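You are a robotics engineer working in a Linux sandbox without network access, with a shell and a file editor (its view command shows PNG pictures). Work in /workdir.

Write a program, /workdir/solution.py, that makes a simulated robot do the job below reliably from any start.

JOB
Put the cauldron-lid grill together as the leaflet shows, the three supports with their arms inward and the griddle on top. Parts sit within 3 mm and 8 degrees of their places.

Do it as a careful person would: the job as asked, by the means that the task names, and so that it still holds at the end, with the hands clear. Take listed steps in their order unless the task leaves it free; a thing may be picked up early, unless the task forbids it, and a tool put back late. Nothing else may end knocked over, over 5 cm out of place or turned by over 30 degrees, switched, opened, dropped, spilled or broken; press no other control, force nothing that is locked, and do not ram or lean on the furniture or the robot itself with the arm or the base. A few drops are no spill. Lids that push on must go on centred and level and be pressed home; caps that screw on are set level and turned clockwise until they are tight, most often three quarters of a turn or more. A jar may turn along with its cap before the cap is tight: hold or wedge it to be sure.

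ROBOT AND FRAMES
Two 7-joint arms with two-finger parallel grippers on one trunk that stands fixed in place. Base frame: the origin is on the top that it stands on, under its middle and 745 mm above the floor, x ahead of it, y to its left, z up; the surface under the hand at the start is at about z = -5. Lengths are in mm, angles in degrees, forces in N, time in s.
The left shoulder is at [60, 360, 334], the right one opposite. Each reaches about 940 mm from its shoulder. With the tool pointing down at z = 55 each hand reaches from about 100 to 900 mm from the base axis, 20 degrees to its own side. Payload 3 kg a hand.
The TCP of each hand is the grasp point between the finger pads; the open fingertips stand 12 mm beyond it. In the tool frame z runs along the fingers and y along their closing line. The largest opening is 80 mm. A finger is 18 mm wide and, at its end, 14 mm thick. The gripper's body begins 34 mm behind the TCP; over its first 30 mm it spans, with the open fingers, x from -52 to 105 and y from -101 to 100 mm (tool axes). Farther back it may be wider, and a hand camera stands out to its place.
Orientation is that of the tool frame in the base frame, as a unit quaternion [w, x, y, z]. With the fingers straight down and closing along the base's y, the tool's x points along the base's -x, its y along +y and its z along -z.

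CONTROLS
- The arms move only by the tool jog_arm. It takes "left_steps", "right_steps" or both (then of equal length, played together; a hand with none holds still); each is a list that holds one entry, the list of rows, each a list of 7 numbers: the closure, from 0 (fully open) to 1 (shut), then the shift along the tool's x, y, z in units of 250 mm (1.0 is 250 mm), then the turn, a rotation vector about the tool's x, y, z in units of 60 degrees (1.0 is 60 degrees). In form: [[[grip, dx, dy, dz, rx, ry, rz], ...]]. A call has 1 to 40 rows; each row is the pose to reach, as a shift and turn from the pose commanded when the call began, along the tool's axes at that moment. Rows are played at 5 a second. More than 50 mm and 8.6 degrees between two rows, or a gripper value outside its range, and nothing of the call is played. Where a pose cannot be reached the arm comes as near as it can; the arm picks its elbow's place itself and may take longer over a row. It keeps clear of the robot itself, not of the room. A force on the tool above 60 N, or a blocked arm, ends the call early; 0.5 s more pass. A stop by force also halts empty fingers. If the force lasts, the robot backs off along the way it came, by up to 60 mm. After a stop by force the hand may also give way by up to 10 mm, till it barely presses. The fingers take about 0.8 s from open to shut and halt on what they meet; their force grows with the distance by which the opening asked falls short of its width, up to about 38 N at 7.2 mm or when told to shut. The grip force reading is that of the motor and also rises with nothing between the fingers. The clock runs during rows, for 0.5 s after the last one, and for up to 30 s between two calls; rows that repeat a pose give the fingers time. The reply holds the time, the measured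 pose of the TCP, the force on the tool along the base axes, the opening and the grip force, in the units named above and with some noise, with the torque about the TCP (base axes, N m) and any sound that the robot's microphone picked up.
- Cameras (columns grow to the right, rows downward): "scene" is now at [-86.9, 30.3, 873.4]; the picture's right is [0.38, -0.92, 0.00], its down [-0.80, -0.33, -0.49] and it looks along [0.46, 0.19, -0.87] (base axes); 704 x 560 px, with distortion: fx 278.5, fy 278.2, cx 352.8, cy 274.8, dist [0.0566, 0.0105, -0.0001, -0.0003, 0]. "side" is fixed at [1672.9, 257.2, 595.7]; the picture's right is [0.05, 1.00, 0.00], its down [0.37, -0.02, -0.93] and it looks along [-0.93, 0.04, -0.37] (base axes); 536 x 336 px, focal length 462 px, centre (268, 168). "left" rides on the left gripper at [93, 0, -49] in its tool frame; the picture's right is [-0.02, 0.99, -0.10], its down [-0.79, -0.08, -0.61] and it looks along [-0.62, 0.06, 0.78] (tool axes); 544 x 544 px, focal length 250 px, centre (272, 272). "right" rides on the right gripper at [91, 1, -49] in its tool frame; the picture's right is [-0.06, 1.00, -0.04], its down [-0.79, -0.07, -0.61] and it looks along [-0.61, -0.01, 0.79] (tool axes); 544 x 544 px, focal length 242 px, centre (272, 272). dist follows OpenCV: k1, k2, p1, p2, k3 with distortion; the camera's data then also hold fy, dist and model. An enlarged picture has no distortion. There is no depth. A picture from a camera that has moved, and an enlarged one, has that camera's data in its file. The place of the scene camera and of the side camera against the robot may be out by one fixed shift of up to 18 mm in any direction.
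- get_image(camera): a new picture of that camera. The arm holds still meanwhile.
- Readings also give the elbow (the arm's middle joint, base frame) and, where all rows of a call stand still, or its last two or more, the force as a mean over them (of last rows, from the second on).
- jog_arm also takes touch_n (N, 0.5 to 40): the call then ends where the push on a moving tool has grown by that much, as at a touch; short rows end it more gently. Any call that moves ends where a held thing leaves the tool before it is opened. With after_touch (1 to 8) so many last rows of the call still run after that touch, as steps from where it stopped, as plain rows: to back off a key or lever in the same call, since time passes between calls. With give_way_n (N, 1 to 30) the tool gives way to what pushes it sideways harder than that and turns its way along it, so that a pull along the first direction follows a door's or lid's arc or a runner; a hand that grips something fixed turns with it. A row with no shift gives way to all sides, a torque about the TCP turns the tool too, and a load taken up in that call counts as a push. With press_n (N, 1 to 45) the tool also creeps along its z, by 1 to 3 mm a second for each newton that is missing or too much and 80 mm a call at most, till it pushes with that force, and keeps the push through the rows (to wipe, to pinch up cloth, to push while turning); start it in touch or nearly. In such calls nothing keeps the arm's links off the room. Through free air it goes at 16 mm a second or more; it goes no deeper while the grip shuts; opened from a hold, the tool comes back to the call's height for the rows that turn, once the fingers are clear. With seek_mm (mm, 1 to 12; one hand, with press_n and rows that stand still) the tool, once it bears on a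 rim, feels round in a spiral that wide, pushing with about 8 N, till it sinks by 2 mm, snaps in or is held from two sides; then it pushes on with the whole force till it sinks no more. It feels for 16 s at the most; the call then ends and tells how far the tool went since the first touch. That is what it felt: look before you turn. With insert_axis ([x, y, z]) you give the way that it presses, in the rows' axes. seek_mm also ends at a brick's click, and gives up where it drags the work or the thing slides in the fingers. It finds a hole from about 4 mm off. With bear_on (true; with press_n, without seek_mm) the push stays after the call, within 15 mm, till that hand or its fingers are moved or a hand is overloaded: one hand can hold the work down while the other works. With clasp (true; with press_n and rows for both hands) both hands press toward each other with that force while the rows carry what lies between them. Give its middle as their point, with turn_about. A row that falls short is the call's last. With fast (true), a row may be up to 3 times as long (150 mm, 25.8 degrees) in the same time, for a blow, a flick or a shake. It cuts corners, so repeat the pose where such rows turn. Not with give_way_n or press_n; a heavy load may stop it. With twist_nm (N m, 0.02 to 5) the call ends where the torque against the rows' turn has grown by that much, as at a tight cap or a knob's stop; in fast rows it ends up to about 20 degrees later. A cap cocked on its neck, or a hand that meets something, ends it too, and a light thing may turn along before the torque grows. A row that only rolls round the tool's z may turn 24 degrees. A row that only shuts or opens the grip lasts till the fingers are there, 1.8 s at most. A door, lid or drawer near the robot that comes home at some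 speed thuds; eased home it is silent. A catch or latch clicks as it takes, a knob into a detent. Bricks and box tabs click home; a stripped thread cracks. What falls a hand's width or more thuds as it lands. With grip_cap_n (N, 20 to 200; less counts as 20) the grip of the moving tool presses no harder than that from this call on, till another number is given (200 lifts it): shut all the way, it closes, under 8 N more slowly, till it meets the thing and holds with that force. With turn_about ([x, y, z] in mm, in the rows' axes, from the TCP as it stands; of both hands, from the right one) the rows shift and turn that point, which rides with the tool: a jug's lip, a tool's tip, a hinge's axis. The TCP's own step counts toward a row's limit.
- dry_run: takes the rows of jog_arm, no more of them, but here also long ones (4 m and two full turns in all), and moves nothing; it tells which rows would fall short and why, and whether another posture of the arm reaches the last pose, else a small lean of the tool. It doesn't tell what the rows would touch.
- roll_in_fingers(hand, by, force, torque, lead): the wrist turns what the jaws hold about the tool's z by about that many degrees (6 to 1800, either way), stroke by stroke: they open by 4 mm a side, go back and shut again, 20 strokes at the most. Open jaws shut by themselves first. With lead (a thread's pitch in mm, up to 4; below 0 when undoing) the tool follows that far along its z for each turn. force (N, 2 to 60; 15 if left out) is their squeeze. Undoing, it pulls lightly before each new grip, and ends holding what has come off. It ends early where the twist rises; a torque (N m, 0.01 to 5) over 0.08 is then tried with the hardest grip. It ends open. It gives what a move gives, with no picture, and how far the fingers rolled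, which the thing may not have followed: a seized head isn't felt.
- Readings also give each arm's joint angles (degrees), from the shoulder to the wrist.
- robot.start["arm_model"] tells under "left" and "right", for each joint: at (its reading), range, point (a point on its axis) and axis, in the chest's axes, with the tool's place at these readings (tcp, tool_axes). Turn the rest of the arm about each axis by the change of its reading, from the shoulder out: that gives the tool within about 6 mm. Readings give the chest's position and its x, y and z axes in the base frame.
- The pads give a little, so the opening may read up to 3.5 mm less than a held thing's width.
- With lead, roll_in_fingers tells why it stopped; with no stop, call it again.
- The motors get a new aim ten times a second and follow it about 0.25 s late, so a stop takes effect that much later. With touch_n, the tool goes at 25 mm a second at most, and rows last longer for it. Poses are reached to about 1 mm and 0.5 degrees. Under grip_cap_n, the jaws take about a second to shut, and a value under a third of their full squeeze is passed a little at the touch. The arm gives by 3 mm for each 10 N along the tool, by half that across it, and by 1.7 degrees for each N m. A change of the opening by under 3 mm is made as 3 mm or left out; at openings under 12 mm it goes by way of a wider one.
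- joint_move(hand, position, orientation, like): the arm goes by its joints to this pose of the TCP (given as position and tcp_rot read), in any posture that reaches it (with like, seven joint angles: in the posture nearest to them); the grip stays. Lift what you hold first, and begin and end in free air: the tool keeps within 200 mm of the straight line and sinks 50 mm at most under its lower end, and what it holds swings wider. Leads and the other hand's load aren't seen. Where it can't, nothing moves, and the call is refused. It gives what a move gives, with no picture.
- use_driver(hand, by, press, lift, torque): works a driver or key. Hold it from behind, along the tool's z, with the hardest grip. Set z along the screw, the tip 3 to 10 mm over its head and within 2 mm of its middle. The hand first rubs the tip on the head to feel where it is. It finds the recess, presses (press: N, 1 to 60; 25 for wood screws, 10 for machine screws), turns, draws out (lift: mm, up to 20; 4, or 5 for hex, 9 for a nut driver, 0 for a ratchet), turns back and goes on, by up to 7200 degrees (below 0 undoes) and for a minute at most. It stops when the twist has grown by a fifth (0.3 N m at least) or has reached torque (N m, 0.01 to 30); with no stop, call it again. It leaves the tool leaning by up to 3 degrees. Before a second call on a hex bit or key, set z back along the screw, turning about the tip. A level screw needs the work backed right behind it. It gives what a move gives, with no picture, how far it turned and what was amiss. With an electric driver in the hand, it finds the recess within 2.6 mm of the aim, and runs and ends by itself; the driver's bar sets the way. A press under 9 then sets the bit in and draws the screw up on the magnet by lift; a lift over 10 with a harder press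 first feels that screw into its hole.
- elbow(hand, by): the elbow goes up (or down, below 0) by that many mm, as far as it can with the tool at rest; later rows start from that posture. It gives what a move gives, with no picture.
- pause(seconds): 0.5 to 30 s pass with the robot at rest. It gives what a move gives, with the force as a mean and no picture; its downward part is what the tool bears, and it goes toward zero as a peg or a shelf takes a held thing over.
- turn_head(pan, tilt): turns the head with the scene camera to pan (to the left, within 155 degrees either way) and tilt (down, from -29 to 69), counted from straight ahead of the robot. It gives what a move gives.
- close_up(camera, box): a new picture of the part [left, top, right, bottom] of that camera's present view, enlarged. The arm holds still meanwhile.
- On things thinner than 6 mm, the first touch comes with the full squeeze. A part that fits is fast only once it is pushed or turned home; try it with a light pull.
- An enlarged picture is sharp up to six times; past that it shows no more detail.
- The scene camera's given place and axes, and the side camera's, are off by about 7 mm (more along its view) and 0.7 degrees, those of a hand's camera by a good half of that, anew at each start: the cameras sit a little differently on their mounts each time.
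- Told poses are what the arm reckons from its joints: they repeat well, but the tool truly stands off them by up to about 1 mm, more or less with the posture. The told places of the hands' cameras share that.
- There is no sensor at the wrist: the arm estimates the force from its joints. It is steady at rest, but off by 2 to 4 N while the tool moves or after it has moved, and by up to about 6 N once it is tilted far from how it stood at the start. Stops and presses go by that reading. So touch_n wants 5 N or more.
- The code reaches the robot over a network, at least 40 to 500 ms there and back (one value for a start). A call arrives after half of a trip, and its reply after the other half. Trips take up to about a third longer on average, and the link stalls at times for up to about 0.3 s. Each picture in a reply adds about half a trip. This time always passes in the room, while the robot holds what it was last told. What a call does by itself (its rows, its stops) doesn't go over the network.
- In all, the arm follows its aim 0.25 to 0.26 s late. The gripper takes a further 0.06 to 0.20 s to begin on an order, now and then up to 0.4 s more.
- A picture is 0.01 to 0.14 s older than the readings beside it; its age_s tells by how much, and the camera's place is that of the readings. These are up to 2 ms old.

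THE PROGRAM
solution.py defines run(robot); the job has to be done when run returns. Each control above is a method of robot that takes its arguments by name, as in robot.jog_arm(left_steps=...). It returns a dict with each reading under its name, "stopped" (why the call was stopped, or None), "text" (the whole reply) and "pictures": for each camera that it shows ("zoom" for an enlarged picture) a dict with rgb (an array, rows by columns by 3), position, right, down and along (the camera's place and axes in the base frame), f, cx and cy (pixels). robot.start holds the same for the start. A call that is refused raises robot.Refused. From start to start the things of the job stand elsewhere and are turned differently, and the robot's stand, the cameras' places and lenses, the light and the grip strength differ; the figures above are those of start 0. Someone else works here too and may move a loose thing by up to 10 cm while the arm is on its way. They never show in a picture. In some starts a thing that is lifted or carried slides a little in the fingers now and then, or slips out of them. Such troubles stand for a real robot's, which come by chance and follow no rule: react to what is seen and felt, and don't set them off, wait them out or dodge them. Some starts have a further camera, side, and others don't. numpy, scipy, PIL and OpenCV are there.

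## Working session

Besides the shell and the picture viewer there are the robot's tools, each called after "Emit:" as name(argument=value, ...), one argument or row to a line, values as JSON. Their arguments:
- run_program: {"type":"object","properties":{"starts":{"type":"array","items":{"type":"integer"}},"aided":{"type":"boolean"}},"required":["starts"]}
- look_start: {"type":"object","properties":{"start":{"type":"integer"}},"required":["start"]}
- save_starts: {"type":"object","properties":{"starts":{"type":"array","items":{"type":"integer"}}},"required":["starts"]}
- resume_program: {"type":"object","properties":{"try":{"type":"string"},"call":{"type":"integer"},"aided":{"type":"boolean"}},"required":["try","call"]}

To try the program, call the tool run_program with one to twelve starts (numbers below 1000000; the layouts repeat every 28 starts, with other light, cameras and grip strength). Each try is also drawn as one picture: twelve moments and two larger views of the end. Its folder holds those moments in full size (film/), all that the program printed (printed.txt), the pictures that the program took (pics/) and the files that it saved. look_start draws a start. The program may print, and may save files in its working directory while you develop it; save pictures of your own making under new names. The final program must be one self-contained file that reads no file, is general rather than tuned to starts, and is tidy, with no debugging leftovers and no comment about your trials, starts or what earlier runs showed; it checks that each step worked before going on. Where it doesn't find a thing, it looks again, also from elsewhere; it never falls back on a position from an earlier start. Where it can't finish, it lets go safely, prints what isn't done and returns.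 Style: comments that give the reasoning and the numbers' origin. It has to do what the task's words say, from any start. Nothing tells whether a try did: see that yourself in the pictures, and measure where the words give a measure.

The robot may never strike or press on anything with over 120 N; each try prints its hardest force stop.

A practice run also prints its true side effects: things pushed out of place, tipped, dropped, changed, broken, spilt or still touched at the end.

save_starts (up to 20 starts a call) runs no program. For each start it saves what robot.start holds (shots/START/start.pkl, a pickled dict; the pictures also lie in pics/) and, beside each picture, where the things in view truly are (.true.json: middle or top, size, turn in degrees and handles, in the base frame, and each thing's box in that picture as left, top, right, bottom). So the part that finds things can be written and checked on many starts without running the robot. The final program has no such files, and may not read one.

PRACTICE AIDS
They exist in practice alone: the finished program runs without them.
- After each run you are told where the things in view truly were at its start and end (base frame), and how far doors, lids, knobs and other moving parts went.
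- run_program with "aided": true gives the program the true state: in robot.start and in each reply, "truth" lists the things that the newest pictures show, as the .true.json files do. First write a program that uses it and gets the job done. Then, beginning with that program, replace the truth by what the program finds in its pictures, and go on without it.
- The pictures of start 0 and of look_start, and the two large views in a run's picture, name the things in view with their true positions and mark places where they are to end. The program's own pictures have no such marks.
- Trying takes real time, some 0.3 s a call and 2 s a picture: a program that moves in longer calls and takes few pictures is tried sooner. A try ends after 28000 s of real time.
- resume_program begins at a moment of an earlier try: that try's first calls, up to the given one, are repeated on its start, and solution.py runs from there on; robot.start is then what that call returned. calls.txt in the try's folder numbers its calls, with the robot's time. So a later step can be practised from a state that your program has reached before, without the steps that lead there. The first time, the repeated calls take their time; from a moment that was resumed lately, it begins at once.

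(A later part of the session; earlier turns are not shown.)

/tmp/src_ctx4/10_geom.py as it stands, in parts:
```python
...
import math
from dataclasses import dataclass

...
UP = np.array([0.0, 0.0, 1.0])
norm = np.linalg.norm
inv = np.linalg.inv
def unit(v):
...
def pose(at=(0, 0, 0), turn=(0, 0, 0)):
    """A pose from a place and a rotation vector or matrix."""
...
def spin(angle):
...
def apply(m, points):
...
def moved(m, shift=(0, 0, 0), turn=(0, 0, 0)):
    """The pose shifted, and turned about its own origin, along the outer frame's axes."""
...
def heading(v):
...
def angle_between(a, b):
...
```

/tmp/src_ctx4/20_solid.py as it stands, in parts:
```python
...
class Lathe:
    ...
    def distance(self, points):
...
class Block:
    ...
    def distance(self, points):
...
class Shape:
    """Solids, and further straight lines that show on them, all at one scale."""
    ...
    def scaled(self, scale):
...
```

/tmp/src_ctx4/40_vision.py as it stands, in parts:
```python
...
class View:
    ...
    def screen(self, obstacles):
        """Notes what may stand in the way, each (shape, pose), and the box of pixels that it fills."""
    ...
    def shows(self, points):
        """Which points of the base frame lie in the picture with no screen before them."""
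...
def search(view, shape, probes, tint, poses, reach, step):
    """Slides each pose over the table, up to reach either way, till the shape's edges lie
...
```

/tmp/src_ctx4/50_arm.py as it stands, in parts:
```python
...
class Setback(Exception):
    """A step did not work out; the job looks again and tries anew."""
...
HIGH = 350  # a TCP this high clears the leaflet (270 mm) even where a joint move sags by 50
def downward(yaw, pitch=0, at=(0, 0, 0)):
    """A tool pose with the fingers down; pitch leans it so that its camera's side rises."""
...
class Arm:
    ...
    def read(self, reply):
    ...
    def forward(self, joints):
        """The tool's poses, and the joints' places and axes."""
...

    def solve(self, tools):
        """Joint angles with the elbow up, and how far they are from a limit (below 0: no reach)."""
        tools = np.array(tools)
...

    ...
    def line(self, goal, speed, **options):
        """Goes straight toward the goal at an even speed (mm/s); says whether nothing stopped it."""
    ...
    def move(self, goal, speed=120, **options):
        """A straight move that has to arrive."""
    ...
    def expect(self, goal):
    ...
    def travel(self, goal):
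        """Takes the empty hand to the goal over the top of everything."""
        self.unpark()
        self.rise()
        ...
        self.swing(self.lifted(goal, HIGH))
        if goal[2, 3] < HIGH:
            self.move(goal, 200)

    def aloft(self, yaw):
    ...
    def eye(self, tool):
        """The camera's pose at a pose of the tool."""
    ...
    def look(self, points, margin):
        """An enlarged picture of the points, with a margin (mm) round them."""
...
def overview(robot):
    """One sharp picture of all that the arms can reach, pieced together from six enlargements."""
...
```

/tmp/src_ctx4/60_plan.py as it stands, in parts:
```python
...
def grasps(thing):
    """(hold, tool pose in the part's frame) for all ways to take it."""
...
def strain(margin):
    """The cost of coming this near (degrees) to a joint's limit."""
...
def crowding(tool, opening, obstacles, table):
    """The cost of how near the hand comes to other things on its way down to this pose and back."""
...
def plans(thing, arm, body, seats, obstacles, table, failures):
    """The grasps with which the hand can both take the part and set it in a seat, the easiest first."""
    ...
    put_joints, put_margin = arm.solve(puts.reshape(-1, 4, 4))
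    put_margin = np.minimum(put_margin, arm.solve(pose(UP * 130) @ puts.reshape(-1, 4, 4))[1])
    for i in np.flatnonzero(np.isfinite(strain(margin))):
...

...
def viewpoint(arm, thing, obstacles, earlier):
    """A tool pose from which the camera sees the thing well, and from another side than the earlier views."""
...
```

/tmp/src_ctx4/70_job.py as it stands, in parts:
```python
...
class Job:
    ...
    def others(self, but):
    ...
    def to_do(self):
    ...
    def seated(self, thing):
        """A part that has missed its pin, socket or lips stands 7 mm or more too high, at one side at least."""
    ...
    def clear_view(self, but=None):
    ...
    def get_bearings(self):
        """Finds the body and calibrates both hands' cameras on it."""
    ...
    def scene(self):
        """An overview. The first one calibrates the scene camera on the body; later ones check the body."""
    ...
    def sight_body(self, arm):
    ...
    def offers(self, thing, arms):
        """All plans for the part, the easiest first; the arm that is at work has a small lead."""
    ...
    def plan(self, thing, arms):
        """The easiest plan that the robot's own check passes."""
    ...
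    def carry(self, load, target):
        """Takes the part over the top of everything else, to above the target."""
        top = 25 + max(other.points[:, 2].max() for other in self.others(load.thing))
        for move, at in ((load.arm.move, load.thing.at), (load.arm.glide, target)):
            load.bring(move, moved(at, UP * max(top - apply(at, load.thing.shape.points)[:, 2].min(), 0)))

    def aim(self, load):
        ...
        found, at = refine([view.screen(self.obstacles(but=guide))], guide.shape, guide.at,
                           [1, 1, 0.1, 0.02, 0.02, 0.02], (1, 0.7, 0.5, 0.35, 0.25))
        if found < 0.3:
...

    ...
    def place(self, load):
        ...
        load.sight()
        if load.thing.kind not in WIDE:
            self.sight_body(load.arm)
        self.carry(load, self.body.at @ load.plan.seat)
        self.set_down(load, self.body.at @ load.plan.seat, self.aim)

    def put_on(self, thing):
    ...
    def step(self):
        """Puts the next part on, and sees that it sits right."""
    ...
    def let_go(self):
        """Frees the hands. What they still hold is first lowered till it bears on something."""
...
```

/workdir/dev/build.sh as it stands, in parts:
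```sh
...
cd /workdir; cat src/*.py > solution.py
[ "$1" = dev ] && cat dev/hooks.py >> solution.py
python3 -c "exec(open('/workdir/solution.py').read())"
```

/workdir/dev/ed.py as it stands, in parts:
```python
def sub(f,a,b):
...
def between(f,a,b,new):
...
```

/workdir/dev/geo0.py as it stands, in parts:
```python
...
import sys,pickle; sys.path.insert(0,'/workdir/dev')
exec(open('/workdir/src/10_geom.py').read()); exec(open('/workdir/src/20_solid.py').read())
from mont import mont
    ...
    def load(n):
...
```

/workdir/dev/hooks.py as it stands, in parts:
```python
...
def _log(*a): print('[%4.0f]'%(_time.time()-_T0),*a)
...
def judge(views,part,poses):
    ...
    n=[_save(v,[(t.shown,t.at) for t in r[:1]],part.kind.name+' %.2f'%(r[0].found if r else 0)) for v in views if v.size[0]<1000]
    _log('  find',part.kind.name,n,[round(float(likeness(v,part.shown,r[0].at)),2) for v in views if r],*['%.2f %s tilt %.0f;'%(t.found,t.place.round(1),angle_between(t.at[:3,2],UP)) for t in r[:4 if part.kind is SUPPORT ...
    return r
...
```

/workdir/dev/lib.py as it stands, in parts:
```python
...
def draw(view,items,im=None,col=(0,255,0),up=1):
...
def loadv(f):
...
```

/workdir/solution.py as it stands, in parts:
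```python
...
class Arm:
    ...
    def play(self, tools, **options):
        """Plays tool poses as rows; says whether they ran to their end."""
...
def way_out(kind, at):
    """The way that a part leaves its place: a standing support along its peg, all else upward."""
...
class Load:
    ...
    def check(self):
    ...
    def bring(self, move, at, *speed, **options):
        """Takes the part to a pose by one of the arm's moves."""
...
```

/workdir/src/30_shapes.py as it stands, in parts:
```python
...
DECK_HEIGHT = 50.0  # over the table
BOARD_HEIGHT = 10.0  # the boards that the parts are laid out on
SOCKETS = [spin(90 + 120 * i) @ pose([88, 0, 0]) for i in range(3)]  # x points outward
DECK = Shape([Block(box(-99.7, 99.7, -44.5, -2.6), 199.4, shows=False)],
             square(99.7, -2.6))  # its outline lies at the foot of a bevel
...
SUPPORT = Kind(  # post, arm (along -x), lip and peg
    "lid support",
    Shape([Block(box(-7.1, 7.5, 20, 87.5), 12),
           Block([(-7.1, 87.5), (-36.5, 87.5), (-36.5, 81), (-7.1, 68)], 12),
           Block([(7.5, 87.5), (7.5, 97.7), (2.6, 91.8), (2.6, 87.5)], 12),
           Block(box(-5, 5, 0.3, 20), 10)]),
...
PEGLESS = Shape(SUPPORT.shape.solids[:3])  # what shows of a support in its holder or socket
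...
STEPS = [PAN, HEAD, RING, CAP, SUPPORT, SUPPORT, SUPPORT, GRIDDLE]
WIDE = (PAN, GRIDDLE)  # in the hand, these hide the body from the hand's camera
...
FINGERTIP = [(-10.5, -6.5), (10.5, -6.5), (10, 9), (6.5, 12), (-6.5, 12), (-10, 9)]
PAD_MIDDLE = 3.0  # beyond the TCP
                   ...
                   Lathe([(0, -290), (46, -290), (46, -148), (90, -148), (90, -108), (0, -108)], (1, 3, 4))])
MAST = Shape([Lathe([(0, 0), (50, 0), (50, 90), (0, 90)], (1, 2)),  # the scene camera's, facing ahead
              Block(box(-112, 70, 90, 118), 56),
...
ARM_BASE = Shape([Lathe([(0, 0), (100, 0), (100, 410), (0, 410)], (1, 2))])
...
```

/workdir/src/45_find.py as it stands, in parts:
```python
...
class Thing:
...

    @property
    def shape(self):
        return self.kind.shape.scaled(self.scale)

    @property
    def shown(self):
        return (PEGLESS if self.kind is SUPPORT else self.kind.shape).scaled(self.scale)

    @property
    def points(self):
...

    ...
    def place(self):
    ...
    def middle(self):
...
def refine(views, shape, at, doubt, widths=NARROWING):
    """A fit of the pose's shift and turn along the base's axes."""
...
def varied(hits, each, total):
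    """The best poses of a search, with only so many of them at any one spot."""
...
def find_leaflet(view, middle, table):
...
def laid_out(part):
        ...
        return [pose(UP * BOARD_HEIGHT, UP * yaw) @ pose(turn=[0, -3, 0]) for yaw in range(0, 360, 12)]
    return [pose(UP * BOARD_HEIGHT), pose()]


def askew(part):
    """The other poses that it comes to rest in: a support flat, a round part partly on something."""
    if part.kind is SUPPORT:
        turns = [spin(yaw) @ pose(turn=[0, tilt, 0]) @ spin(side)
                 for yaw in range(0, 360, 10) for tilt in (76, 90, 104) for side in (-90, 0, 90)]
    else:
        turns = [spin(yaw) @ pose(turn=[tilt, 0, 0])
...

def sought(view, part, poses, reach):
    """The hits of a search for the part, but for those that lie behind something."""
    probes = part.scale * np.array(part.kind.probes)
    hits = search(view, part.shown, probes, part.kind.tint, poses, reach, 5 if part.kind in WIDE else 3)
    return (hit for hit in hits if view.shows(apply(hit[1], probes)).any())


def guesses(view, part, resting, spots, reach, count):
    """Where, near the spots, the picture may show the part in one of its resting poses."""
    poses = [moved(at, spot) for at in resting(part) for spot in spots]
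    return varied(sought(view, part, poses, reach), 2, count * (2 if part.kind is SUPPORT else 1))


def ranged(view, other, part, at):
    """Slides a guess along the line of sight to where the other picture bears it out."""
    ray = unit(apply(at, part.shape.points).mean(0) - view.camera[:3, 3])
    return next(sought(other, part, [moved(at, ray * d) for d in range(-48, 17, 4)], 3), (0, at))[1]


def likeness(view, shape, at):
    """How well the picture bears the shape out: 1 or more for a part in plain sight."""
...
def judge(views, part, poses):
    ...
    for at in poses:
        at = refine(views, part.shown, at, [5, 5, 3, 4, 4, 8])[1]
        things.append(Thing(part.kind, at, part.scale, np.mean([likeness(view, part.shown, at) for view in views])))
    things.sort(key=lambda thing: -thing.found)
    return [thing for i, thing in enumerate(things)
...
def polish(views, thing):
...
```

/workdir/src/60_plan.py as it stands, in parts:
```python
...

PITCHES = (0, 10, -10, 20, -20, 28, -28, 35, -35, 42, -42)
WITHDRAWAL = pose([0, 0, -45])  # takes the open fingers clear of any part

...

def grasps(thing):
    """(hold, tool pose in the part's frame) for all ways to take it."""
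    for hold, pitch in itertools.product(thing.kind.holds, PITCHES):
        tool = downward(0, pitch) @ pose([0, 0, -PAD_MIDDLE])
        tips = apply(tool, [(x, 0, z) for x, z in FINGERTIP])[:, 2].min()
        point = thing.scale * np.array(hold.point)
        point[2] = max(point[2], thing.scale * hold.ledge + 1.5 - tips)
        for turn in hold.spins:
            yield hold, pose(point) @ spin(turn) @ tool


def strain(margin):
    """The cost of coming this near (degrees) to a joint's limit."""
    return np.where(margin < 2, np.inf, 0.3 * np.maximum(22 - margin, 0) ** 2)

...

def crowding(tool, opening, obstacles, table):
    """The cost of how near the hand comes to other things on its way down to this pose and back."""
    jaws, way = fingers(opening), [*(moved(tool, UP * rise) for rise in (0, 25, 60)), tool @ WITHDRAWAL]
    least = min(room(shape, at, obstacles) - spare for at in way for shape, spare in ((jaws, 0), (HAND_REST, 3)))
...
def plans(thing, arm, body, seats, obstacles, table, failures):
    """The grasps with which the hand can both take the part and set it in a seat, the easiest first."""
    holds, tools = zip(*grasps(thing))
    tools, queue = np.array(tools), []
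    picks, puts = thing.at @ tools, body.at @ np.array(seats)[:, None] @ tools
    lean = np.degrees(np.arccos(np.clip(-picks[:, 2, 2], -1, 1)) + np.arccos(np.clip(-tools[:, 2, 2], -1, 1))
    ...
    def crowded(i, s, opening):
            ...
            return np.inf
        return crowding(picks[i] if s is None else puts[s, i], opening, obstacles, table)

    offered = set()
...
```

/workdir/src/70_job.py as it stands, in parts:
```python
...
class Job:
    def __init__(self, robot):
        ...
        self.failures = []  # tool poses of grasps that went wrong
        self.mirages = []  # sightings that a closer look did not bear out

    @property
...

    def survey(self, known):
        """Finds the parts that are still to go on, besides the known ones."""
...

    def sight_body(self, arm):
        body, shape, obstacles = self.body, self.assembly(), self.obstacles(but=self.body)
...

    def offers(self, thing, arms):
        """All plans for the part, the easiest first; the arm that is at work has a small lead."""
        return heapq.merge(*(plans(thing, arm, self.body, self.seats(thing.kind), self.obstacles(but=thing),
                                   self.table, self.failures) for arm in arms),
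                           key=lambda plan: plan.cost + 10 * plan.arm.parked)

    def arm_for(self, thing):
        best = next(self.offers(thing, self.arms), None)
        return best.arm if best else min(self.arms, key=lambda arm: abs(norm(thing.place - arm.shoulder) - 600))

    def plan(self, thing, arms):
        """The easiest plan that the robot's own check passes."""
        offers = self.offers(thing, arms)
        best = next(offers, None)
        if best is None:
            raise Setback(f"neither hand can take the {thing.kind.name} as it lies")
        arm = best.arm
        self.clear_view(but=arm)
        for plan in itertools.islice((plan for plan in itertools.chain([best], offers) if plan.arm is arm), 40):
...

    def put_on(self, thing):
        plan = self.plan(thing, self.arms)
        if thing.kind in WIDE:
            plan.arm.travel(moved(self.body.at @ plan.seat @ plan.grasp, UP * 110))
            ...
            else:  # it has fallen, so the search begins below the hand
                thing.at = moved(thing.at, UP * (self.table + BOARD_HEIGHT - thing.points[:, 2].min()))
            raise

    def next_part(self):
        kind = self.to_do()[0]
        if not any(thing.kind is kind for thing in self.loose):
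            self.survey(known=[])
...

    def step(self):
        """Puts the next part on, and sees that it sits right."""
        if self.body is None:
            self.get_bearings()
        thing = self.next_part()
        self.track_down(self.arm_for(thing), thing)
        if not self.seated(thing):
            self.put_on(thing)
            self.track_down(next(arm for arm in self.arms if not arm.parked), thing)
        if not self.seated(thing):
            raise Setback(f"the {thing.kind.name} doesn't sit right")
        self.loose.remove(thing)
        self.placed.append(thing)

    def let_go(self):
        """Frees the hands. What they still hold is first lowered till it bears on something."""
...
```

```bash
cd /workdir && cat > /tmp/e.py <<'EOF'
exec(open('/workdir/dev/ed.py').read())
f='src/45_find.py'
sub(f,'''    return [pose(UP * BOARD_HEIGHT), pose()]
''','''    return [pose(UP * BOARD_HEIGHT)]
''')
sub(f,'''    @property
    def shown(self):
        return (PEGLESS if self.kind is SUPPORT else self.kind.shape).scaled(self.scale)
''','''    @property
    def upright(self):
        return angle_between(self.at[:3, 2], UP) < 18

    @property
    def shown(self):
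        return PEGLESS.scaled(self.scale) if self.kind is SUPPORT and self.upright else self.shape
''')
between(f,'def sought(','def likeness(','''def sought(view, part, poses, reach):
    """The hits of a search for the part, but for those that lie behind something."""
    probes, shape = part.scale * np.array(part.kind.probes), replace(part, at=poses[0]).shown
    hits = search(view, shape, probes, part.kind.tint, poses, reach, 5 if part.kind in WIDE else 3)
    return (hit for hit in hits if view.shows(apply(hit[1], probes)).any())


def guesses(view, part, resting, spots, reach, count):
    """Where, near the spots, the picture may show the part in one of its resting poses."""
    poses = [moved(at, spot) for at in resting(part) for spot in spots]
    return varied(sought(view, part, poses, reach), 2, count * (2 if part.kind is SUPPORT else 1))


def ranged(view, other, part, at):
    """Slides a guess along the line of sight to where the other picture bears it out."""
    ray = unit(replace(part, at=at).middle - view.camera[:3, 3])
    return next(sought(other, part, [moved(at, ray * d) for d in range(-48, 17, 4)], 3), (0, at))[1]


''')
sub(f,'''        at = refine(views, part.shown, at, [5, 5, 3, 4, 4, 8])[1]
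        things.append(Thing(part.kind, at, part.scale, np.mean([likeness(view, part.shown, at) for view in views])))
''','''        shape = replace(part, at=at).shown
        at = refine(views, shape, at, [5, 5, 3, 4, 4, 8])[1]
        things.append(replace(part, at=at, found=np.mean([likeness(view, shape, at) for view in views])))
''')
sub('src/10_geom.py','import dataclass','import dataclass, replace')

f='src/60_plan.py'
sub(f,'''PITCHES = (0, 10, -10, 20, -20, 28, -28, 35, -35, 42, -42)
''','')
between(f,'def grasps(','def strain(','''def grasps(thing):
    """(hold, tool pose in the part's frame) for all ways to take it."""
    up = thing.at[2, :3]
    up = np.sign(up) * (abs(up) == abs(up).max())  # the part's axis that points upward most
    tips = np.array([(x, 0, z) for x, z in FINGERTIP])
    for hold in thing.kind.holds:
        floor = (thing.shape.points @ up).min() + thing.scale * hold.ledge + 1.5
        for turn, pitch in itertools.product(hold.spins, hold.pitches):
            tool = downward(turn, pitch, thing.scale * np.array(hold.point)) @ pose([0, 0, -PAD_MIDDLE])
            if angle_between(-tool[:3, 2], up) < 45:
                yield hold, moved(tool, up * max(floor - (apply(tool, tips) @ up).min(), 0))


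''')
sub(f,'''def crowding(tool, opening, obstacles, table):
    """The cost of how near the hand comes to other things on its way down to this pose and back."""
''','''def crowding(tool, opening, forearm, obstacles, table):
    """The cost of how near the hand comes to other things on its way down to this pose and back."""
    gaps = [shape.distance(apply(inv(at), forearm)) for shape, at in obstacles if shape not in (MAST, ARM_BASE)]
    if np.min([forearm[:, 2] - table - BOARD_HEIGHT, *gaps]) < FOREARM_RADIUS:
        return np.inf
''')
sub(f,'''    holds, tools = zip(*grasps(thing))
    tools, queue = np.array(tools), []
''','''    ways, queue = list(grasps(thing)), []
    if not ways:
        return
    holds, tools = [hold for hold, _ in ways], np.array([tool for _, tool in ways])
''')
sub(f,'''        return crowding(picks[i] if s is None else puts[s, i], opening, obstacles, table)
''','''        tool, angles = (picks[i], joints[i]) if s is None else (puts[s, i], put_joints[s * len(tools) + i])
        return crowding(tool, opening, arm.forearm(angles), obstacles, table)
''')
sub('src/30_shapes.py','''MAST = Shape(''','''FOREARM_RADIUS = 62  # with 7 mm to spare
MAST = Shape(''')
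f='src/50_arm.py'
sub(f,'''    def solve(self, tools):
''','''    def forearm(self, joints):
        """Points along the forearm and the wrist, which bulge along the wrist's axis."""
        _, (pivots,), (axes,) = self.forward(joints[None])
        return np.vstack([np.linspace(pivots[3], pivots[4] + side * axes[5], 12) for side in (-55, 0, 55)])

    def solve(self, tools):
''')
sub(f,'''        if goal[2, 3] < HIGH:
            self.move(goal, 200)
''','''        if goal[2, 3] < HIGH and not self.line(goal, 200):
            self.expect(goal)
''')
sub(f,'''"""Takes the empty hand to the goal over the top of everything."""''','''"""Takes the empty hand over the top of everything, and as near to the goal as it gets."""''')

f='src/70_job.py'
sub(f,'''        self.mirages = []  # sightings that a closer look did not bear out
''','')
between(f,'    def survey(','    def sight_body(','''    def spots(self, radius):
        """Points on the table, 240 mm apart, out to that far from the body."""
        return [np.r_[self.body.place[:2] + shift, self.table]
                for shift in itertools.product(range(-480, 481, 240), repeat=2) if norm(shift) < radius]

    def survey(self):
        """Finds the parts that are still to go on, in an overview."""
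        self.loose, seen, wanted = [], [], self.to_do()
        view = self.scene()
        self.leaflet = self.leaflet or find_leaflet(view, self.body.place, self.table)
        view.screen(self.obstacles())

        def lacking(kind, least):
            return sum(thing.kind is kind and thing.found > least for thing in self.loose) < wanted.count(kind)

        for resting, kind in itertools.product((laid_out, askew), dict.fromkeys(wanted)):
            # From this far, too many dark corners pass for a support that lies flat.
            if lacking(kind, 0.85) and (resting, kind) != (askew, SUPPORT):
                part = Thing(kind, np.eye(4), self.body.scale)
                for thing in judge([view], part, guesses(view, part, resting, self.spots(600), 120, 12)):
                    beyond = max(norm(thing.place - self.body.place) - BOARDS_REACH, 0)
                    seen.append(replace(thing, found=thing.found - beyond / 300))
                self.loose = []
                for thing in sorted(seen, key=lambda thing: -thing.found):
                    if (thing.found > 0.45 and lacking(thing.kind, 0)
                            and not any(same_spot([view], thing, other) for other in self.loose)):
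                        self.loose.append(thing)

    def locate(self, arm, thing, reach, least):
        """Looks for the part from two sides, up to reach from where it is thought to be,
        and takes a sighting whose likeness is the least or more."""
        self.clear_view(but=arm)
        views, obstacles = [], self.obstacles(but=thing)
        for _ in range(2):
            tool = viewpoint(arm, thing, obstacles, views)
            if tool is None:
                return False
            arm.travel(tool)
            views.append(arm.look(thing.points, reach).screen(obstacles))
        seats = [self.body.at @ seat for seat in self.seats(thing.kind)]
        near = norm((thing.middle - self.body.place)[:2]) < reach + 140  # the deck's corners
        seen = pinpoint(views, thing, [at for at in seats if norm((at - thing.at)[:2, 3]) < reach],
                        [self.table, self.body.place[2]] if near else [self.table], reach,
                        [other for other in self.others(thing) if other.kind is thing.kind])
        if seen.found > least:
            thing.at = seen.at
        return seen.found > least

    def track_down(self, arm, thing, close_first=True):
        """Measures the part's pose, also if it has been moved (by 100 mm at most) or has fallen."""
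        return (close_first and self.locate(arm, thing, 25, 0.65)
                or self.locate(arm, thing, 140, 0.45) and self.locate(arm, thing, 25, 0.65))

    def next_part(self):
        """The next part to go on. It is sought where it was last seen, then in a new overview,
        and at last with the hands' cameras all round the body."""
        kind = self.to_do()[0]
        lost = self.body.place
        for anew in (False, True):
            if anew:
                self.survey()
            for _, arm, thing in sorted((self.prospect(thing) for thing in self.loose if thing.kind is kind),
                                        key=lambda prospect: prospect[0]):
                if self.track_down(arm, thing):
                    return thing
                self.loose.remove(thing)
                lost = lost if anew else thing.place
        for spot in sorted(self.spots(BOARDS_REACH), key=lambda spot: norm(spot - lost)):
            thing = Thing(kind, pose(spot), self.body.scale)
            if self.track_down(self.handiest(thing), thing, close_first=False):
                self.loose.append(thing)
                return thing
        raise Setback(f"the {kind.name} is not in sight")

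''')
between(f,'    def offers(','    def plan(','''    def offers(self, thing, arms):
        """All plans for the part, the easiest first; the arm that is at work has a small lead."""
        seats = self.seats(thing.kind)
        if thing.kind is SUPPORT and not thing.upright:
            # Its square peg goes in any way round, and once it stands it can be taken anew.
            seats = [seat @ spin(quarter) for seat in seats for quarter in (0, 90, 180, 270)]
        return heapq.merge(*(plans(thing, arm, self.body, seats, self.obstacles(but=thing), self.table, self.failures)
                             for arm in arms), key=lambda plan: plan.cost + 10 * plan.arm.parked)

    def handiest(self, thing):
        return min(self.arms, key=lambda arm: abs(norm(thing.place - arm.shoulder) - 600))

    def prospect(self, thing):
        """How hard the part looks to put on, the arm for it, and the part."""
        best = next(self.offers(thing, self.arms), None)
        return (best.cost, best.arm, thing) if best else (np.inf, self.handiest(thing), thing)

''')
between(f,'''    def next_part(self):
        kind = self.to_do()[0]
        if not any''','    def let_go(','''    def step(self):
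        """Puts the next part on, and sees that it sits right."""
        if self.body is None:
            self.get_bearings()
        thing = self.next_part()
        if not self.seated(thing):
            arm = self.put_on(thing)
            if not (self.track_down(arm, thing) and self.seated(thing)):
                raise Setback(f"the {thing.kind.name} doesn't sit right")
        self.loose.remove(thing)
        self.placed.append(thing)

''')
sub(f,'''                thing.at = moved(thing.at, UP * (self.table + BOARD_HEIGHT - thing.points[:, 2].min()))
            raise
''','''                thing.at = moved(thing.at, UP * (self.table + BOARD_HEIGHT - thing.points[:, 2].min()))
            raise
        return plan.arm
''')
sub(f,'''    def put_on(self, thing):
''','''    def put_on(self, thing):
        """Takes the part to its seat, or back where it was if that fails. Returns the arm that did it."""
''')
sub('src/30_shapes.py','''BOARD_HEIGHT = 10.0  # the boards that the parts are laid out on
''','''BOARD_HEIGHT = 10.0  # the boards that the parts are laid out on
BOARDS_REACH = 430.0  # from the body's middle to their far corners
''')
f='src/45_find.py'
open(f,'a').write('''def pinpoint(views, thing, seats, levels, reach, twins):
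    """The likeliest sighting of the part in two pictures: as it is thought to be, in a seat,
    or lying within reach of that on one of the levels. Its known twins don't count."""
    def likeliest(poses):
        seen = [one for one in judge(views, thing, poses)
                if one.found > 0.3 and not any(same_spot(views, one, twin) for twin in twins)]
        return [polish(views, one) for one in seen[:2] if one.found > 0.7 * seen[0].found]

    spots = [[*(thing.place if thing.upright else thing.middle)[:2], level] for level in levels]
    seen = likeliest([thing.at, *seats,
                      *(at for view in views for at in guesses(view, thing, laid_out, spots[:1], reach, 3))])
    if not any(one.found > 0.8 for one in seen):
        seen += likeliest(ranged(view, other, thing, at) for view, other in itertools.permutations(views)
                          for at in guesses(view, thing, askew, spots, reach, 4))
    return max(seen, key=lambda one: one.found, default=replace(thing, found=0))


''')
EOF
python3 /tmp/e.py && tail -c 1600 src/45_find.py | head -12; grep -n -E "find lid|SETBACK" runs/021_start15/printed.txt | head -12 | cut -c1-200; cp -r /tmp/src_ctx4 dev/src_ctx4
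```

```text
x[3:]) @ pose(-thing.middle) for x in 4 * np.r_[np.eye(6), -np.eye(6)]]
        best = judge(views, thing, [jolt @ thing.at for jolt in jolts])[0]
        if best.found < thing.found + 0.02:
            break
        thing = best
    return thing


def same_spot(views, thing, other):
    """Whether two sightings are of one and the same thing in the pictures."""
    middles = np.array([thing.middle, other.middle])
    return all(norm(np.subtract(*view.project(middles))) < 22 * view.per_mm(middles) for view in views)
28:[ 222]   find lid support [] [1.12] 1.12 [200.1 125.3   3.8] tilt 3; 1.12 [155.2  91.7   3.9] tilt 3; 1.09 [110.   58.4   3.9] tilt 3; 0.59 [429.9 715.6   5.1] tilt 3; off 
227:[ 515]   find lid support [41, 42] [1.15, 1.17] 1.16 [201.4 125.    5.9] tilt 3; 0.40 [215.8 114.3   5.6] tilt 7; off [ 1. -1.  0.]
267:[ 578]   find lid support [49, 50] [1.16, 1.22] 1.19 [360.  222.2  47. ] tilt 4; 0.40 [381.4 240.    7.3] tilt 4; 0.34 [373.9 206.9   6.4] tilt 4; 0.32 [341.8 227.5   4.6] tilt 5; off [ 1. -1. -0.
276:[ 590]   find lid support [51, 52] [1.21, 1.16] 1.18 [156.   91.8   5.9] tilt 3; 0.37 [141.4 114.4   8.3] tilt 6; off [ 0. -0.  0.]
288:[ 606] SETBACK the right hand did not arrive (stopped in row 4 (right hand): the held thing left the tool; the commanded pose is now the measured one)
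289:[ 606] SETBACK the lid support is not in the fingers
300:[ 618]   find lid support [54, 55] [0.26, 0.42] 0.34 [132.8  67.    4.3] tilt 4; 0.15 [160.4  66.6   4.2] tilt 3; 0.15 [150.3 101.4   7.1] tilt 6; 0.07 [165.  115.4   7.2] tilt 4; off [-6. 27. -2.
307:[ 629]   find lid support [56, 57] [0.89, 0.73] 0.81 [111.6  58.6   5.3] tilt 3; 0.32 [127.   67.7   5.9] tilt 4; 0.31 [115.1 111.1   6.9] tilt 3; 0.14 [ 55.9 208.8   5.1] tilt 5; off [ 0.  1. -0.
310:[ 632] SETBACK the lid support is not where it seemed to be
319:[ 647]   find lid support [58, 59] [1.22, 1.24] 1.23 [110.8  58.1   6.1] tilt 3; 0.36 [121.5  72.6   5.6] tilt 6; 0.26 [89.6 74.8  7.1] tilt 2; 0.18 [84.3 33.3  4.1] tilt 3; off [0. 0. 0.]
359:[ 714]   find lid support [66, 67] [1.14, 1.05] 1.09 [377.4  66.4  46.8] tilt 4; 0.39 [367.6  73.3   7.2] tilt 5; 0.34 [380.6  45.2   1.6] tilt 4; off [ 1.  0. -0.]
365:[ 738]   find lid support [] [0.7] 0.70 [387.  228.5   5.4] tilt 2; 0.53 [ 67.5 -21.9   5.2] tilt 4; 0.49 [419.4 447.8   5. ] tilt 1; 0.49 [420.3 130.8   5.2] tilt 4; off 
```

```bash
cd /workdir && cat > /tmp/a.py <<'EOF'
exec(open('/workdir/dev/lib.py').read())
cv2.setNumThreads(1)
r='021_start15'
def L(n): return loadv('/workdir/runs/%s/v%03d.pkl'%(r,n))
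b=L(1)[1][0]; k=b[0].scale; table=b[1][2,3]-50*k
start=L(51)[1][0][1]; twin=Thing(SUPPORT,L(58)[1][0][1],k)
ims=[]
for ns,reach in (((54,55),25),((56,57),140)):
    vs=[L(n)[0] for n in ns]; t0=time.time()
    print([ (t['centre'],t['tilt']) for t in vs[0].truth if 'support' in t['name']])
    s=pinpoint(vs,Thing(SUPPORT,start,k),[],[table],reach,[twin])
    P=s.shape.points
    print(s.found,apply(s.at,(P.min(0)+P.max(0))/2),s.at[2,:3],time.time()-t0)
    for v in vs: ims.append(draw(v,[(s.shown,s.at)]))
cv2.imwrite('/tmp/m.png',np.vstack([np.hstack(ims[:2]),np.hstack(ims[2:])]))
EOF
python3 /tmp/a.py
```

```text
[([121.0, 44.0, 55.0], 3), ([192.0, 37.0, 15.0], 69), ([370.0, 208.0, 96.0], 4)]
0 [166.36  77.74  55.13] [ 0.05 -0.    1.  ] 4.387836933135986
[([121.0, 44.0, 55.0], 3), ([192.0, 37.0, 15.0], 69), ([370.0, 208.0, 96.0], 4)]
0.4579365552318675 [191.14  41.11  34.44] [-1.    0.    0.02] 23.945382356643677
```

View /tmp/m.png

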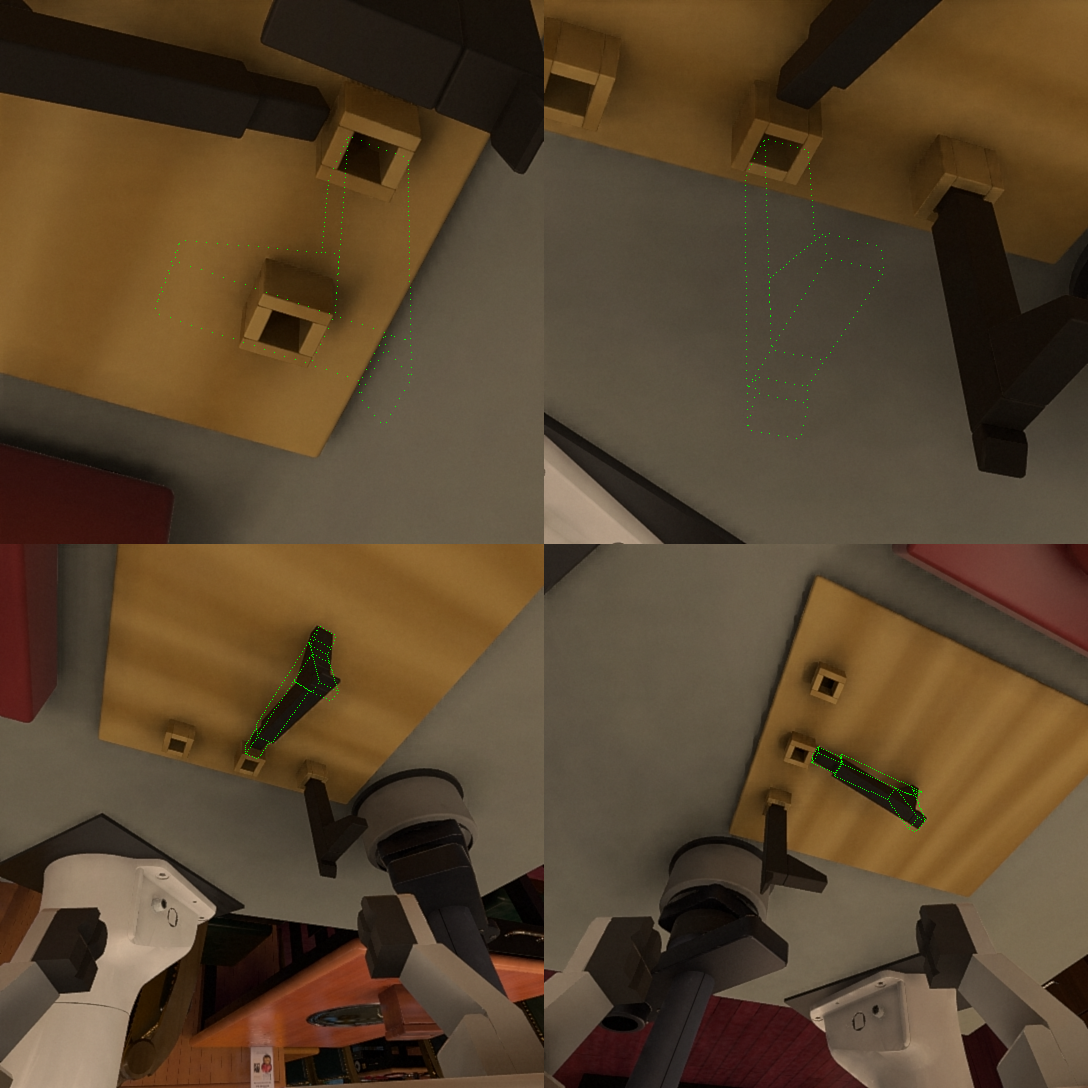

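```bash
cd /workdir && cat > /tmp/e.py <<'EOF'
exec(open('/workdir/dev/ed.py').read())
f='src/45_find.py'
sub(f,'''    """The other poses that it comes to rest in: a support flat, a round part partly on something."""
    if part.kind is SUPPORT:
        turns = [spin(yaw) @ pose(turn=[0, tilt, 0]) @ spin(side)
                 for yaw in range(0, 360, 10) for tilt in (76, 90, 104) for side in (-90, 0, 90)]
''','''    """The other poses that it comes to rest in, also with one side on something."""
    if part.kind is SUPPORT:  # on either cheek, on its back, or on its peg and its arm's tip
        turns = [spin(yaw) @ pose(turn=[0, tilt + slope, 0]) @ spin(side) for yaw in range(0, 360, 10)
                 for side, tilt in ((90, 90), (270, 90), (0, 90), (180, 69)) for slope in (-14, 0, 14)]
''')
f='src/60_plan.py'
sub(f,'''    up = thing.at[2, :3]
    up = np.sign(up) * (abs(up) == abs(up).max())  # the part's axis that points upward most
''','''    plumb = thing.at[2, :3]
    up = np.sign(plumb) * (abs(plumb) == abs(plumb).max())  # the part's axis that points upward most
''')
sub(f,'angle_between(-tool[:3, 2], up) < 45','angle_between(-tool[:3, 2], plumb) < 48')
EOF
python3 /tmp/e.py; python3 /tmp/a.py
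```

```text
[([121.0, 44.0, 55.0], 3), ([192.0, 37.0, 15.0], 69), ([370.0, 208.0, 96.0], 4)]
0 [166.36  77.74  55.13] [ 0.05 -0.    1.  ] 5.126379489898682
[([121.0, 44.0, 55.0], 3), ([192.0, 37.0, 15.0], 69), ([370.0, 208.0, 96.0], 4)]
1.0882824758543437 [191.95  36.82  14.2 ] [0.93 0.02 0.37] 29.602046251296997
```

```bash
cd /workdir && cat > dev/t12.py <<'EOF'
# feasibility of plans for lying supports
__name__='x'
exec(open('/workdir/dev/t6.py').read())
rng=np.random.default_rng(1)
for s in [int(a) for a in sys.argv[1:]]:
    j=scene(s); print(s,end=': ')
    for kind in STEPS[:4]:
        for t in [t for t in j.loose if t.kind is kind]:
            j.loose.remove(t); t.at=j.body.at@j.seats(kind)[0]; j.placed.append(t)
    sup=sorted([t for t in j.loose if t.kind is SUPPORT],key=lambda t:-norm(t.place))
    for t in sup:
        home=t.place.copy(); A=askew(t)
        for n in range(3):
            a=A[3*rng.integers(len(A)//3)+1]; t.at=moved(a,[*(home[:2]+60*unit(a[:2,2])),j.table+6.7]); t0=time.time()
            p=next(j.offers(t,j.arms),None)
            print('%s'%('cheek' if abs(t.at[2,1])>.5 else 'arch' if t.at[2,0]>0 else 'back'),'c%.0f p%.0f w%.0f'%(p.cost,np.degrees(np.arcsin(p.grasp[2,0])),p.width) if p else 'NONE %s'%t.middle[:2].round(),'%.0fs;'%(time.time()-t0),end=' ')
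        j.loose.remove(t); t.at=j.body.at@j.seats(SUPPORT)[0]; j.placed.append(t); print('|',end=' ')
    print(flush=True)
EOF
export OMP_NUM_THREADS=1 OPENBLAS_NUM_THREADS=1; (timeout 560 python3 dev/t12.py 15 1 5 13 > /tmp/o1 2>&1 & timeout 560 python3 dev/t12.py 21 22 0 7 > /tmp/o2 2>&1; wait; cat /tmp/o1 /tmp/o2)
```

```text
15: cheek NONE [141. 136.] 1s; cheek NONE [140. 126.] 1s; cheek NONE [200.  66.] 2s; | cheek c107 p75 w15 2s; cheek NONE [215. 102.] 2s; cheek NONE [194. 138.] 1s; | back NONE [131.   2.] 0s; cheek c88 p-55 w15 1s; arch NONE [121. 117.] 1s; | 
1: cheek NONE [156. 199.] 1s; cheek c114 p-55 w14 2s; cheek NONE [125. 172.] 1s; | arch NONE [138. 165.] 1s; arch NONE [158.  49.] 2s; cheek NONE [138. 165.] 0s; | back NONE [ 52. 108.] 0s; cheek NONE [59. 23.] 1s; arch NONE [39. 59.] 1s; | 
5: cheek NONE [284. 159.] 2s; arch NONE [292. 129.] 3s; cheek c122 p75 w13 2s; | cheek NONE [188.  43.] 1s; cheek c93 p-55 w13 1s; cheek NONE [129.  92.] 1s; | cheek NONE [165.  20.] 1s; arch NONE [124. 133.] 1s; cheek NONE [88. 97.] 0s; | 
13: cheek NONE [202.  97.] 2s; cheek c111 p-55 w14 1s; arch NONE [181. 215.] 1s; | cheek c101 p-55 w14 1s; cheek NONE [ 97. 141.] 0s; cheek c101 p-55 w14 1s; | arch c43 p-28 w11 0s; arch NONE [ 77. 132.] 0s; back NONE [ 69. 124.] 0s; | 
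21: cheek NONE [140. 148.] 1s; cheek NONE [139. 137.] 1s; cheek NONE [199.  77.] 2s; | cheek c89 p-55 w14 1s; cheek c116 p-55 w14 1s; cheek c112 p75 w14 1s; | back NONE [136.  13.] 0s; cheek c89 p-55 w14 1s; arch NONE [126. 128.] 1s; | 
22: cheek NONE [854. 128.] 1s; cheek NONE [913.  26.] 0s; cheek NONE [822. 102.] 1s; | arch c45 p-35 w13 0s; arch NONE [837.   5.] 0s; cheek c91 p-55 w16 1s; | back NONE [713.  89.] 0s; cheek NONE [721.   4.] 1s; arch NONE [700.  40.] 1s; | 
0: cheek NONE [217. 229.] 1s; arch c73 p-42 w12 2s; cheek NONE [204. 153.] 2s; | cheek NONE [121. 104.] 1s; cheek c126 p-55 w15 1s; cheek NONE [ 62. 153.] 1s; | cheek NONE [97. 72.] 1s; arch NONE [ 56. 184.] 0s; cheek NONE [ 20. 148.] 0s; | 
7: cheek NONE [ 295. -105.] 2s; cheek c89 p-55 w14 2s; arch NONE [274.  13.] 2s; | cheek c89 p-55 w14 1s; cheek NONE [181.   0.] 1s; cheek c89 p75 w14 1s; | arch c42 p-35 w12 0s; arch NONE [152.  52.] 1s; back NONE [144.  44.] 0s; | 
```

```bash
cd /workdir && cat > dev/t12.py <<'EOF'
# feasibility of plans for lying supports
__name__='x'
exec(open('/workdir/dev/t6.py').read())
rng=np.random.default_rng(1)
_c=crowding; LOG=[]
def crowding(tool,*a):
    r=_c(tool,*a); LOG.append((tool[2,3]>60,np.isfinite(r))); return r
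for s in [int(a) for a in sys.argv[1:]]:
    j=scene(s); print(s,end=': ')
    for kind in STEPS[:4]:
        for t in [t for t in j.loose if t.kind is kind]:
            j.loose.remove(t); t.at=j.body.at@j.seats(kind)[0]; j.placed.append(t)
    sup=sorted([t for t in j.loose if t.kind is SUPPORT],key=lambda t:-norm(t.place))
    for t in sup[:2]:
        j.loose.remove(t); S=j.seats(SUPPORT); t.at=j.body.at@S[rng.integers(len(S))]; j.placed.append(t)
    t=sup[2]; home=t.place.copy(); A=askew(t); h=heading(-t.at[:,0])
    for side in (0,1,3,2):
      for d in (-40,0,40):
            a=A[int((h+d)%360//10)*12+side*3+1]; t.at=moved(a,[*(home[:2]+66*unit(a[:2,2])),j.table+6.7]); LOG.clear()
            p=next(j.offers(t,j.arms),None)
            print('%s'%('ch' if abs(t.at[2,1])>.5 else 'arch' if t.at[2,0]>0 else 'back'),'c%.0f p%.0f;'%(p.cost,np.degrees(np.arcsin(p.grasp[2,0]))) if p else 'NO %s;'%' '.join('%d/%d'%(sum(ok for w,ok in LOG if w==k),sum(w==k for w,ok in LOG)) for k in (0,1)),end=' ')
    print(flush=True)
EOF
export OMP_NUM_THREADS=1 OPENBLAS_NUM_THREADS=1; (timeout 560 python3 dev/t12.py 15 1 5 13 16 > /tmp/o1 2>&1 & timeout 560 python3 dev/t12.py 21 22 0 7 23 > /tmp/o2 2>&1; wait; cat /tmp/o1 /tmp/o2)
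```

```text
15: ch NO 0/13 5/28; ch NO 2/16 6/35; ch c129 p75; ch NO 0/13 5/28; ch NO 2/16 5/34; ch c123 p75; arch NO 0/20 10/42; arch c51 p-28; arch c45 p-28; back NO 0/6 2/12; back NO 0/5 2/11; back c130 p75; 
1: ch NO 0/13 8/29; ch NO 2/17 11/40; ch c130 p75; ch NO 0/13 8/29; ch NO 2/17 11/40; ch c130 p75; arch NO 0/20 15/48; arch c48 p42; arch c38 p-28; back NO 0/9 1/19; back NO 0/9 1/20; back c142 p75; 
5: ch NO 0/13 5/35; ch c93 p-55; ch c94 p-55; ch NO 0/13 6/35; ch c93 p-55; ch c94 p-55; arch NO 0/19 16/46; arch c42 p-35; arch c44 p-42; back NO 0/9 2/23; back c106 p75; back c110 p75; 
13: ch NO 0/13 1/28; ch NO 4/17 2/35; ch NO 12/18 2/36; ch NO 0/13 0/28; ch NO 2/17 2/35; ch NO 12/18 2/36; arch NO 0/20 8/41; arch c52 p-28; arch c48 p42; back NO 0/9 0/18; back NO 0/9 0/19; back NO 8/10 0/20; 
16: ch NO 0/13 10/34; ch NO 0/17 11/41; ch c115 p75; ch NO 0/13 10/34; ch NO 0/17 10/41; ch c115 p75; arch NO 0/18 20/43; arch NO 0/21 24/53; arch c44 p-28; back NO 0/6 4/16; back NO 0/5 4/15; back c126 p75; 
21: ch NO 0/13 7/27; ch NO 0/17 9/34; ch c152 p75; ch NO 0/13 7/27; ch NO 0/17 9/34; ch c147 p75; arch NO 0/20 10/40; arch c49 p-28; arch c44 p-28; back NO 0/8 2/15; back NO 0/7 2/14; back c156 p75; 
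22: ch NO 0/6 1/17; ch NO 0/9 2/25; ch NO 3/16 5/42; ch NO 0/4 1/11; ch NO 0/9 2/25; ch NO 3/14 4/38; arch NO 0/8 0/23; arch NO 0/11 14/36; arch NO 3/22 30/68; back NO 0/3 1/9; back NO 0/3 1/9; back NO 2/6 2/17; 
0: ch NO 0/11 7/28; ch NO 0/12 9/32; ch c105 p75; ch NO 0/11 7/29; ch NO 0/12 8/33; ch c107 p75; arch NO 1/16 18/37; arch NO 0/19 28/49; arch c42 p-28; back NO 0/4 2/9; back NO 0/3 2/8; back c115 p75; 
7: ch NO 0/12 6/30; ch NO 0/9 2/18; ch NO 9/14 6/32; ch NO 0/12 6/30; ch NO 0/9 2/18; ch NO 7/10 2/18; arch NO 6/20 17/54; arch NO 0/17 17/47; arch c43 p-42; back NO 0/7 2/18; back NO 0/5 1/12; back NO 5/6 1/12; 
23: ch NO 3/9 4/14; ch c120 p75; ch c124 p-55; ch NO 3/9 4/14; ch c120 p75; ch c124 p-55; arch NO 7/14 10/29; arch c41 p-35; arch c41 p-42; back NO 3/5 1/9; back NO 7/8 1/14; back NO 8/10 1/17; 
```

```bash
cd /workdir && cat > /tmp/e.py <<'EOF'
exec(open('/workdir/dev/ed.py').read())
f='src/70_job.py'
sub(f,'''        top = 25 + max(other.points[:, 2].max() for other in self.others(load.thing))
''','''        top = 25 + max(other.points[:, 2].max() for other in self.others(load.thing))
        top += 0.5 * angle_between(load.thing.at[:3, 2], target[:3, 2])  # a hand that tips over sweeps lower
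''')
sub(f,'''        if load.thing.kind not in WIDE:
            self.sight_body(load.arm)
''','''        if load.thing.kind not in WIDE and angle_between(-load.arm.tool[:3, 2], UP) < 48:
            self.sight_body(load.arm)
''')
sub(f,'[1, 1, 0.1, 0.02, 0.02, 0.02]','[1, 1, 0.5, 0.02, 0.02, 0.02]')
sub('src/60_plan.py','pose(UP * 130) @ puts','pose(UP * 150) @ puts')
f='dev/hooks.py'
sub(f,"[round(float(likeness(v,part.shown,r[0].at)),2)","[round(float(likeness(v,r[0].shown,r[0].at)),2)")
EOF
python3 /tmp/e.py; cat > dev/x_drop.py <<'EOF'
_rng=[None]; _DROPPED=[]
def _place(j,load,_old=Job.place):
    if _rng[0] is None: _rng[0]=np.random.default_rng(int(abs(j.body.place[0])*100))
    r=_rng[0]
    if load.thing.kind is SUPPORT and load.thing.place[2]<30 and load.thing.upright and len(_DROPPED)<3:
        _DROPPED.append(1)
        load.bring(load.arm.move, moved(load.home, way_out(SUPPORT, load.home) * 25), 30)
        load.bring(load.arm.move, moved(load.thing.at,[*r.uniform(-6,6,2),r.uniform(10,80)]))
        load.arm.opening=load.plan.opening; load.arm.play([load.arm.tool]); _log('FORCED DROP'); load.check()
    return _old(j,load)
Job.place=_place
EOF
dev/build.sh dev && cat dev/x_drop.py >> solution.py
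```

```text
(no output)
```

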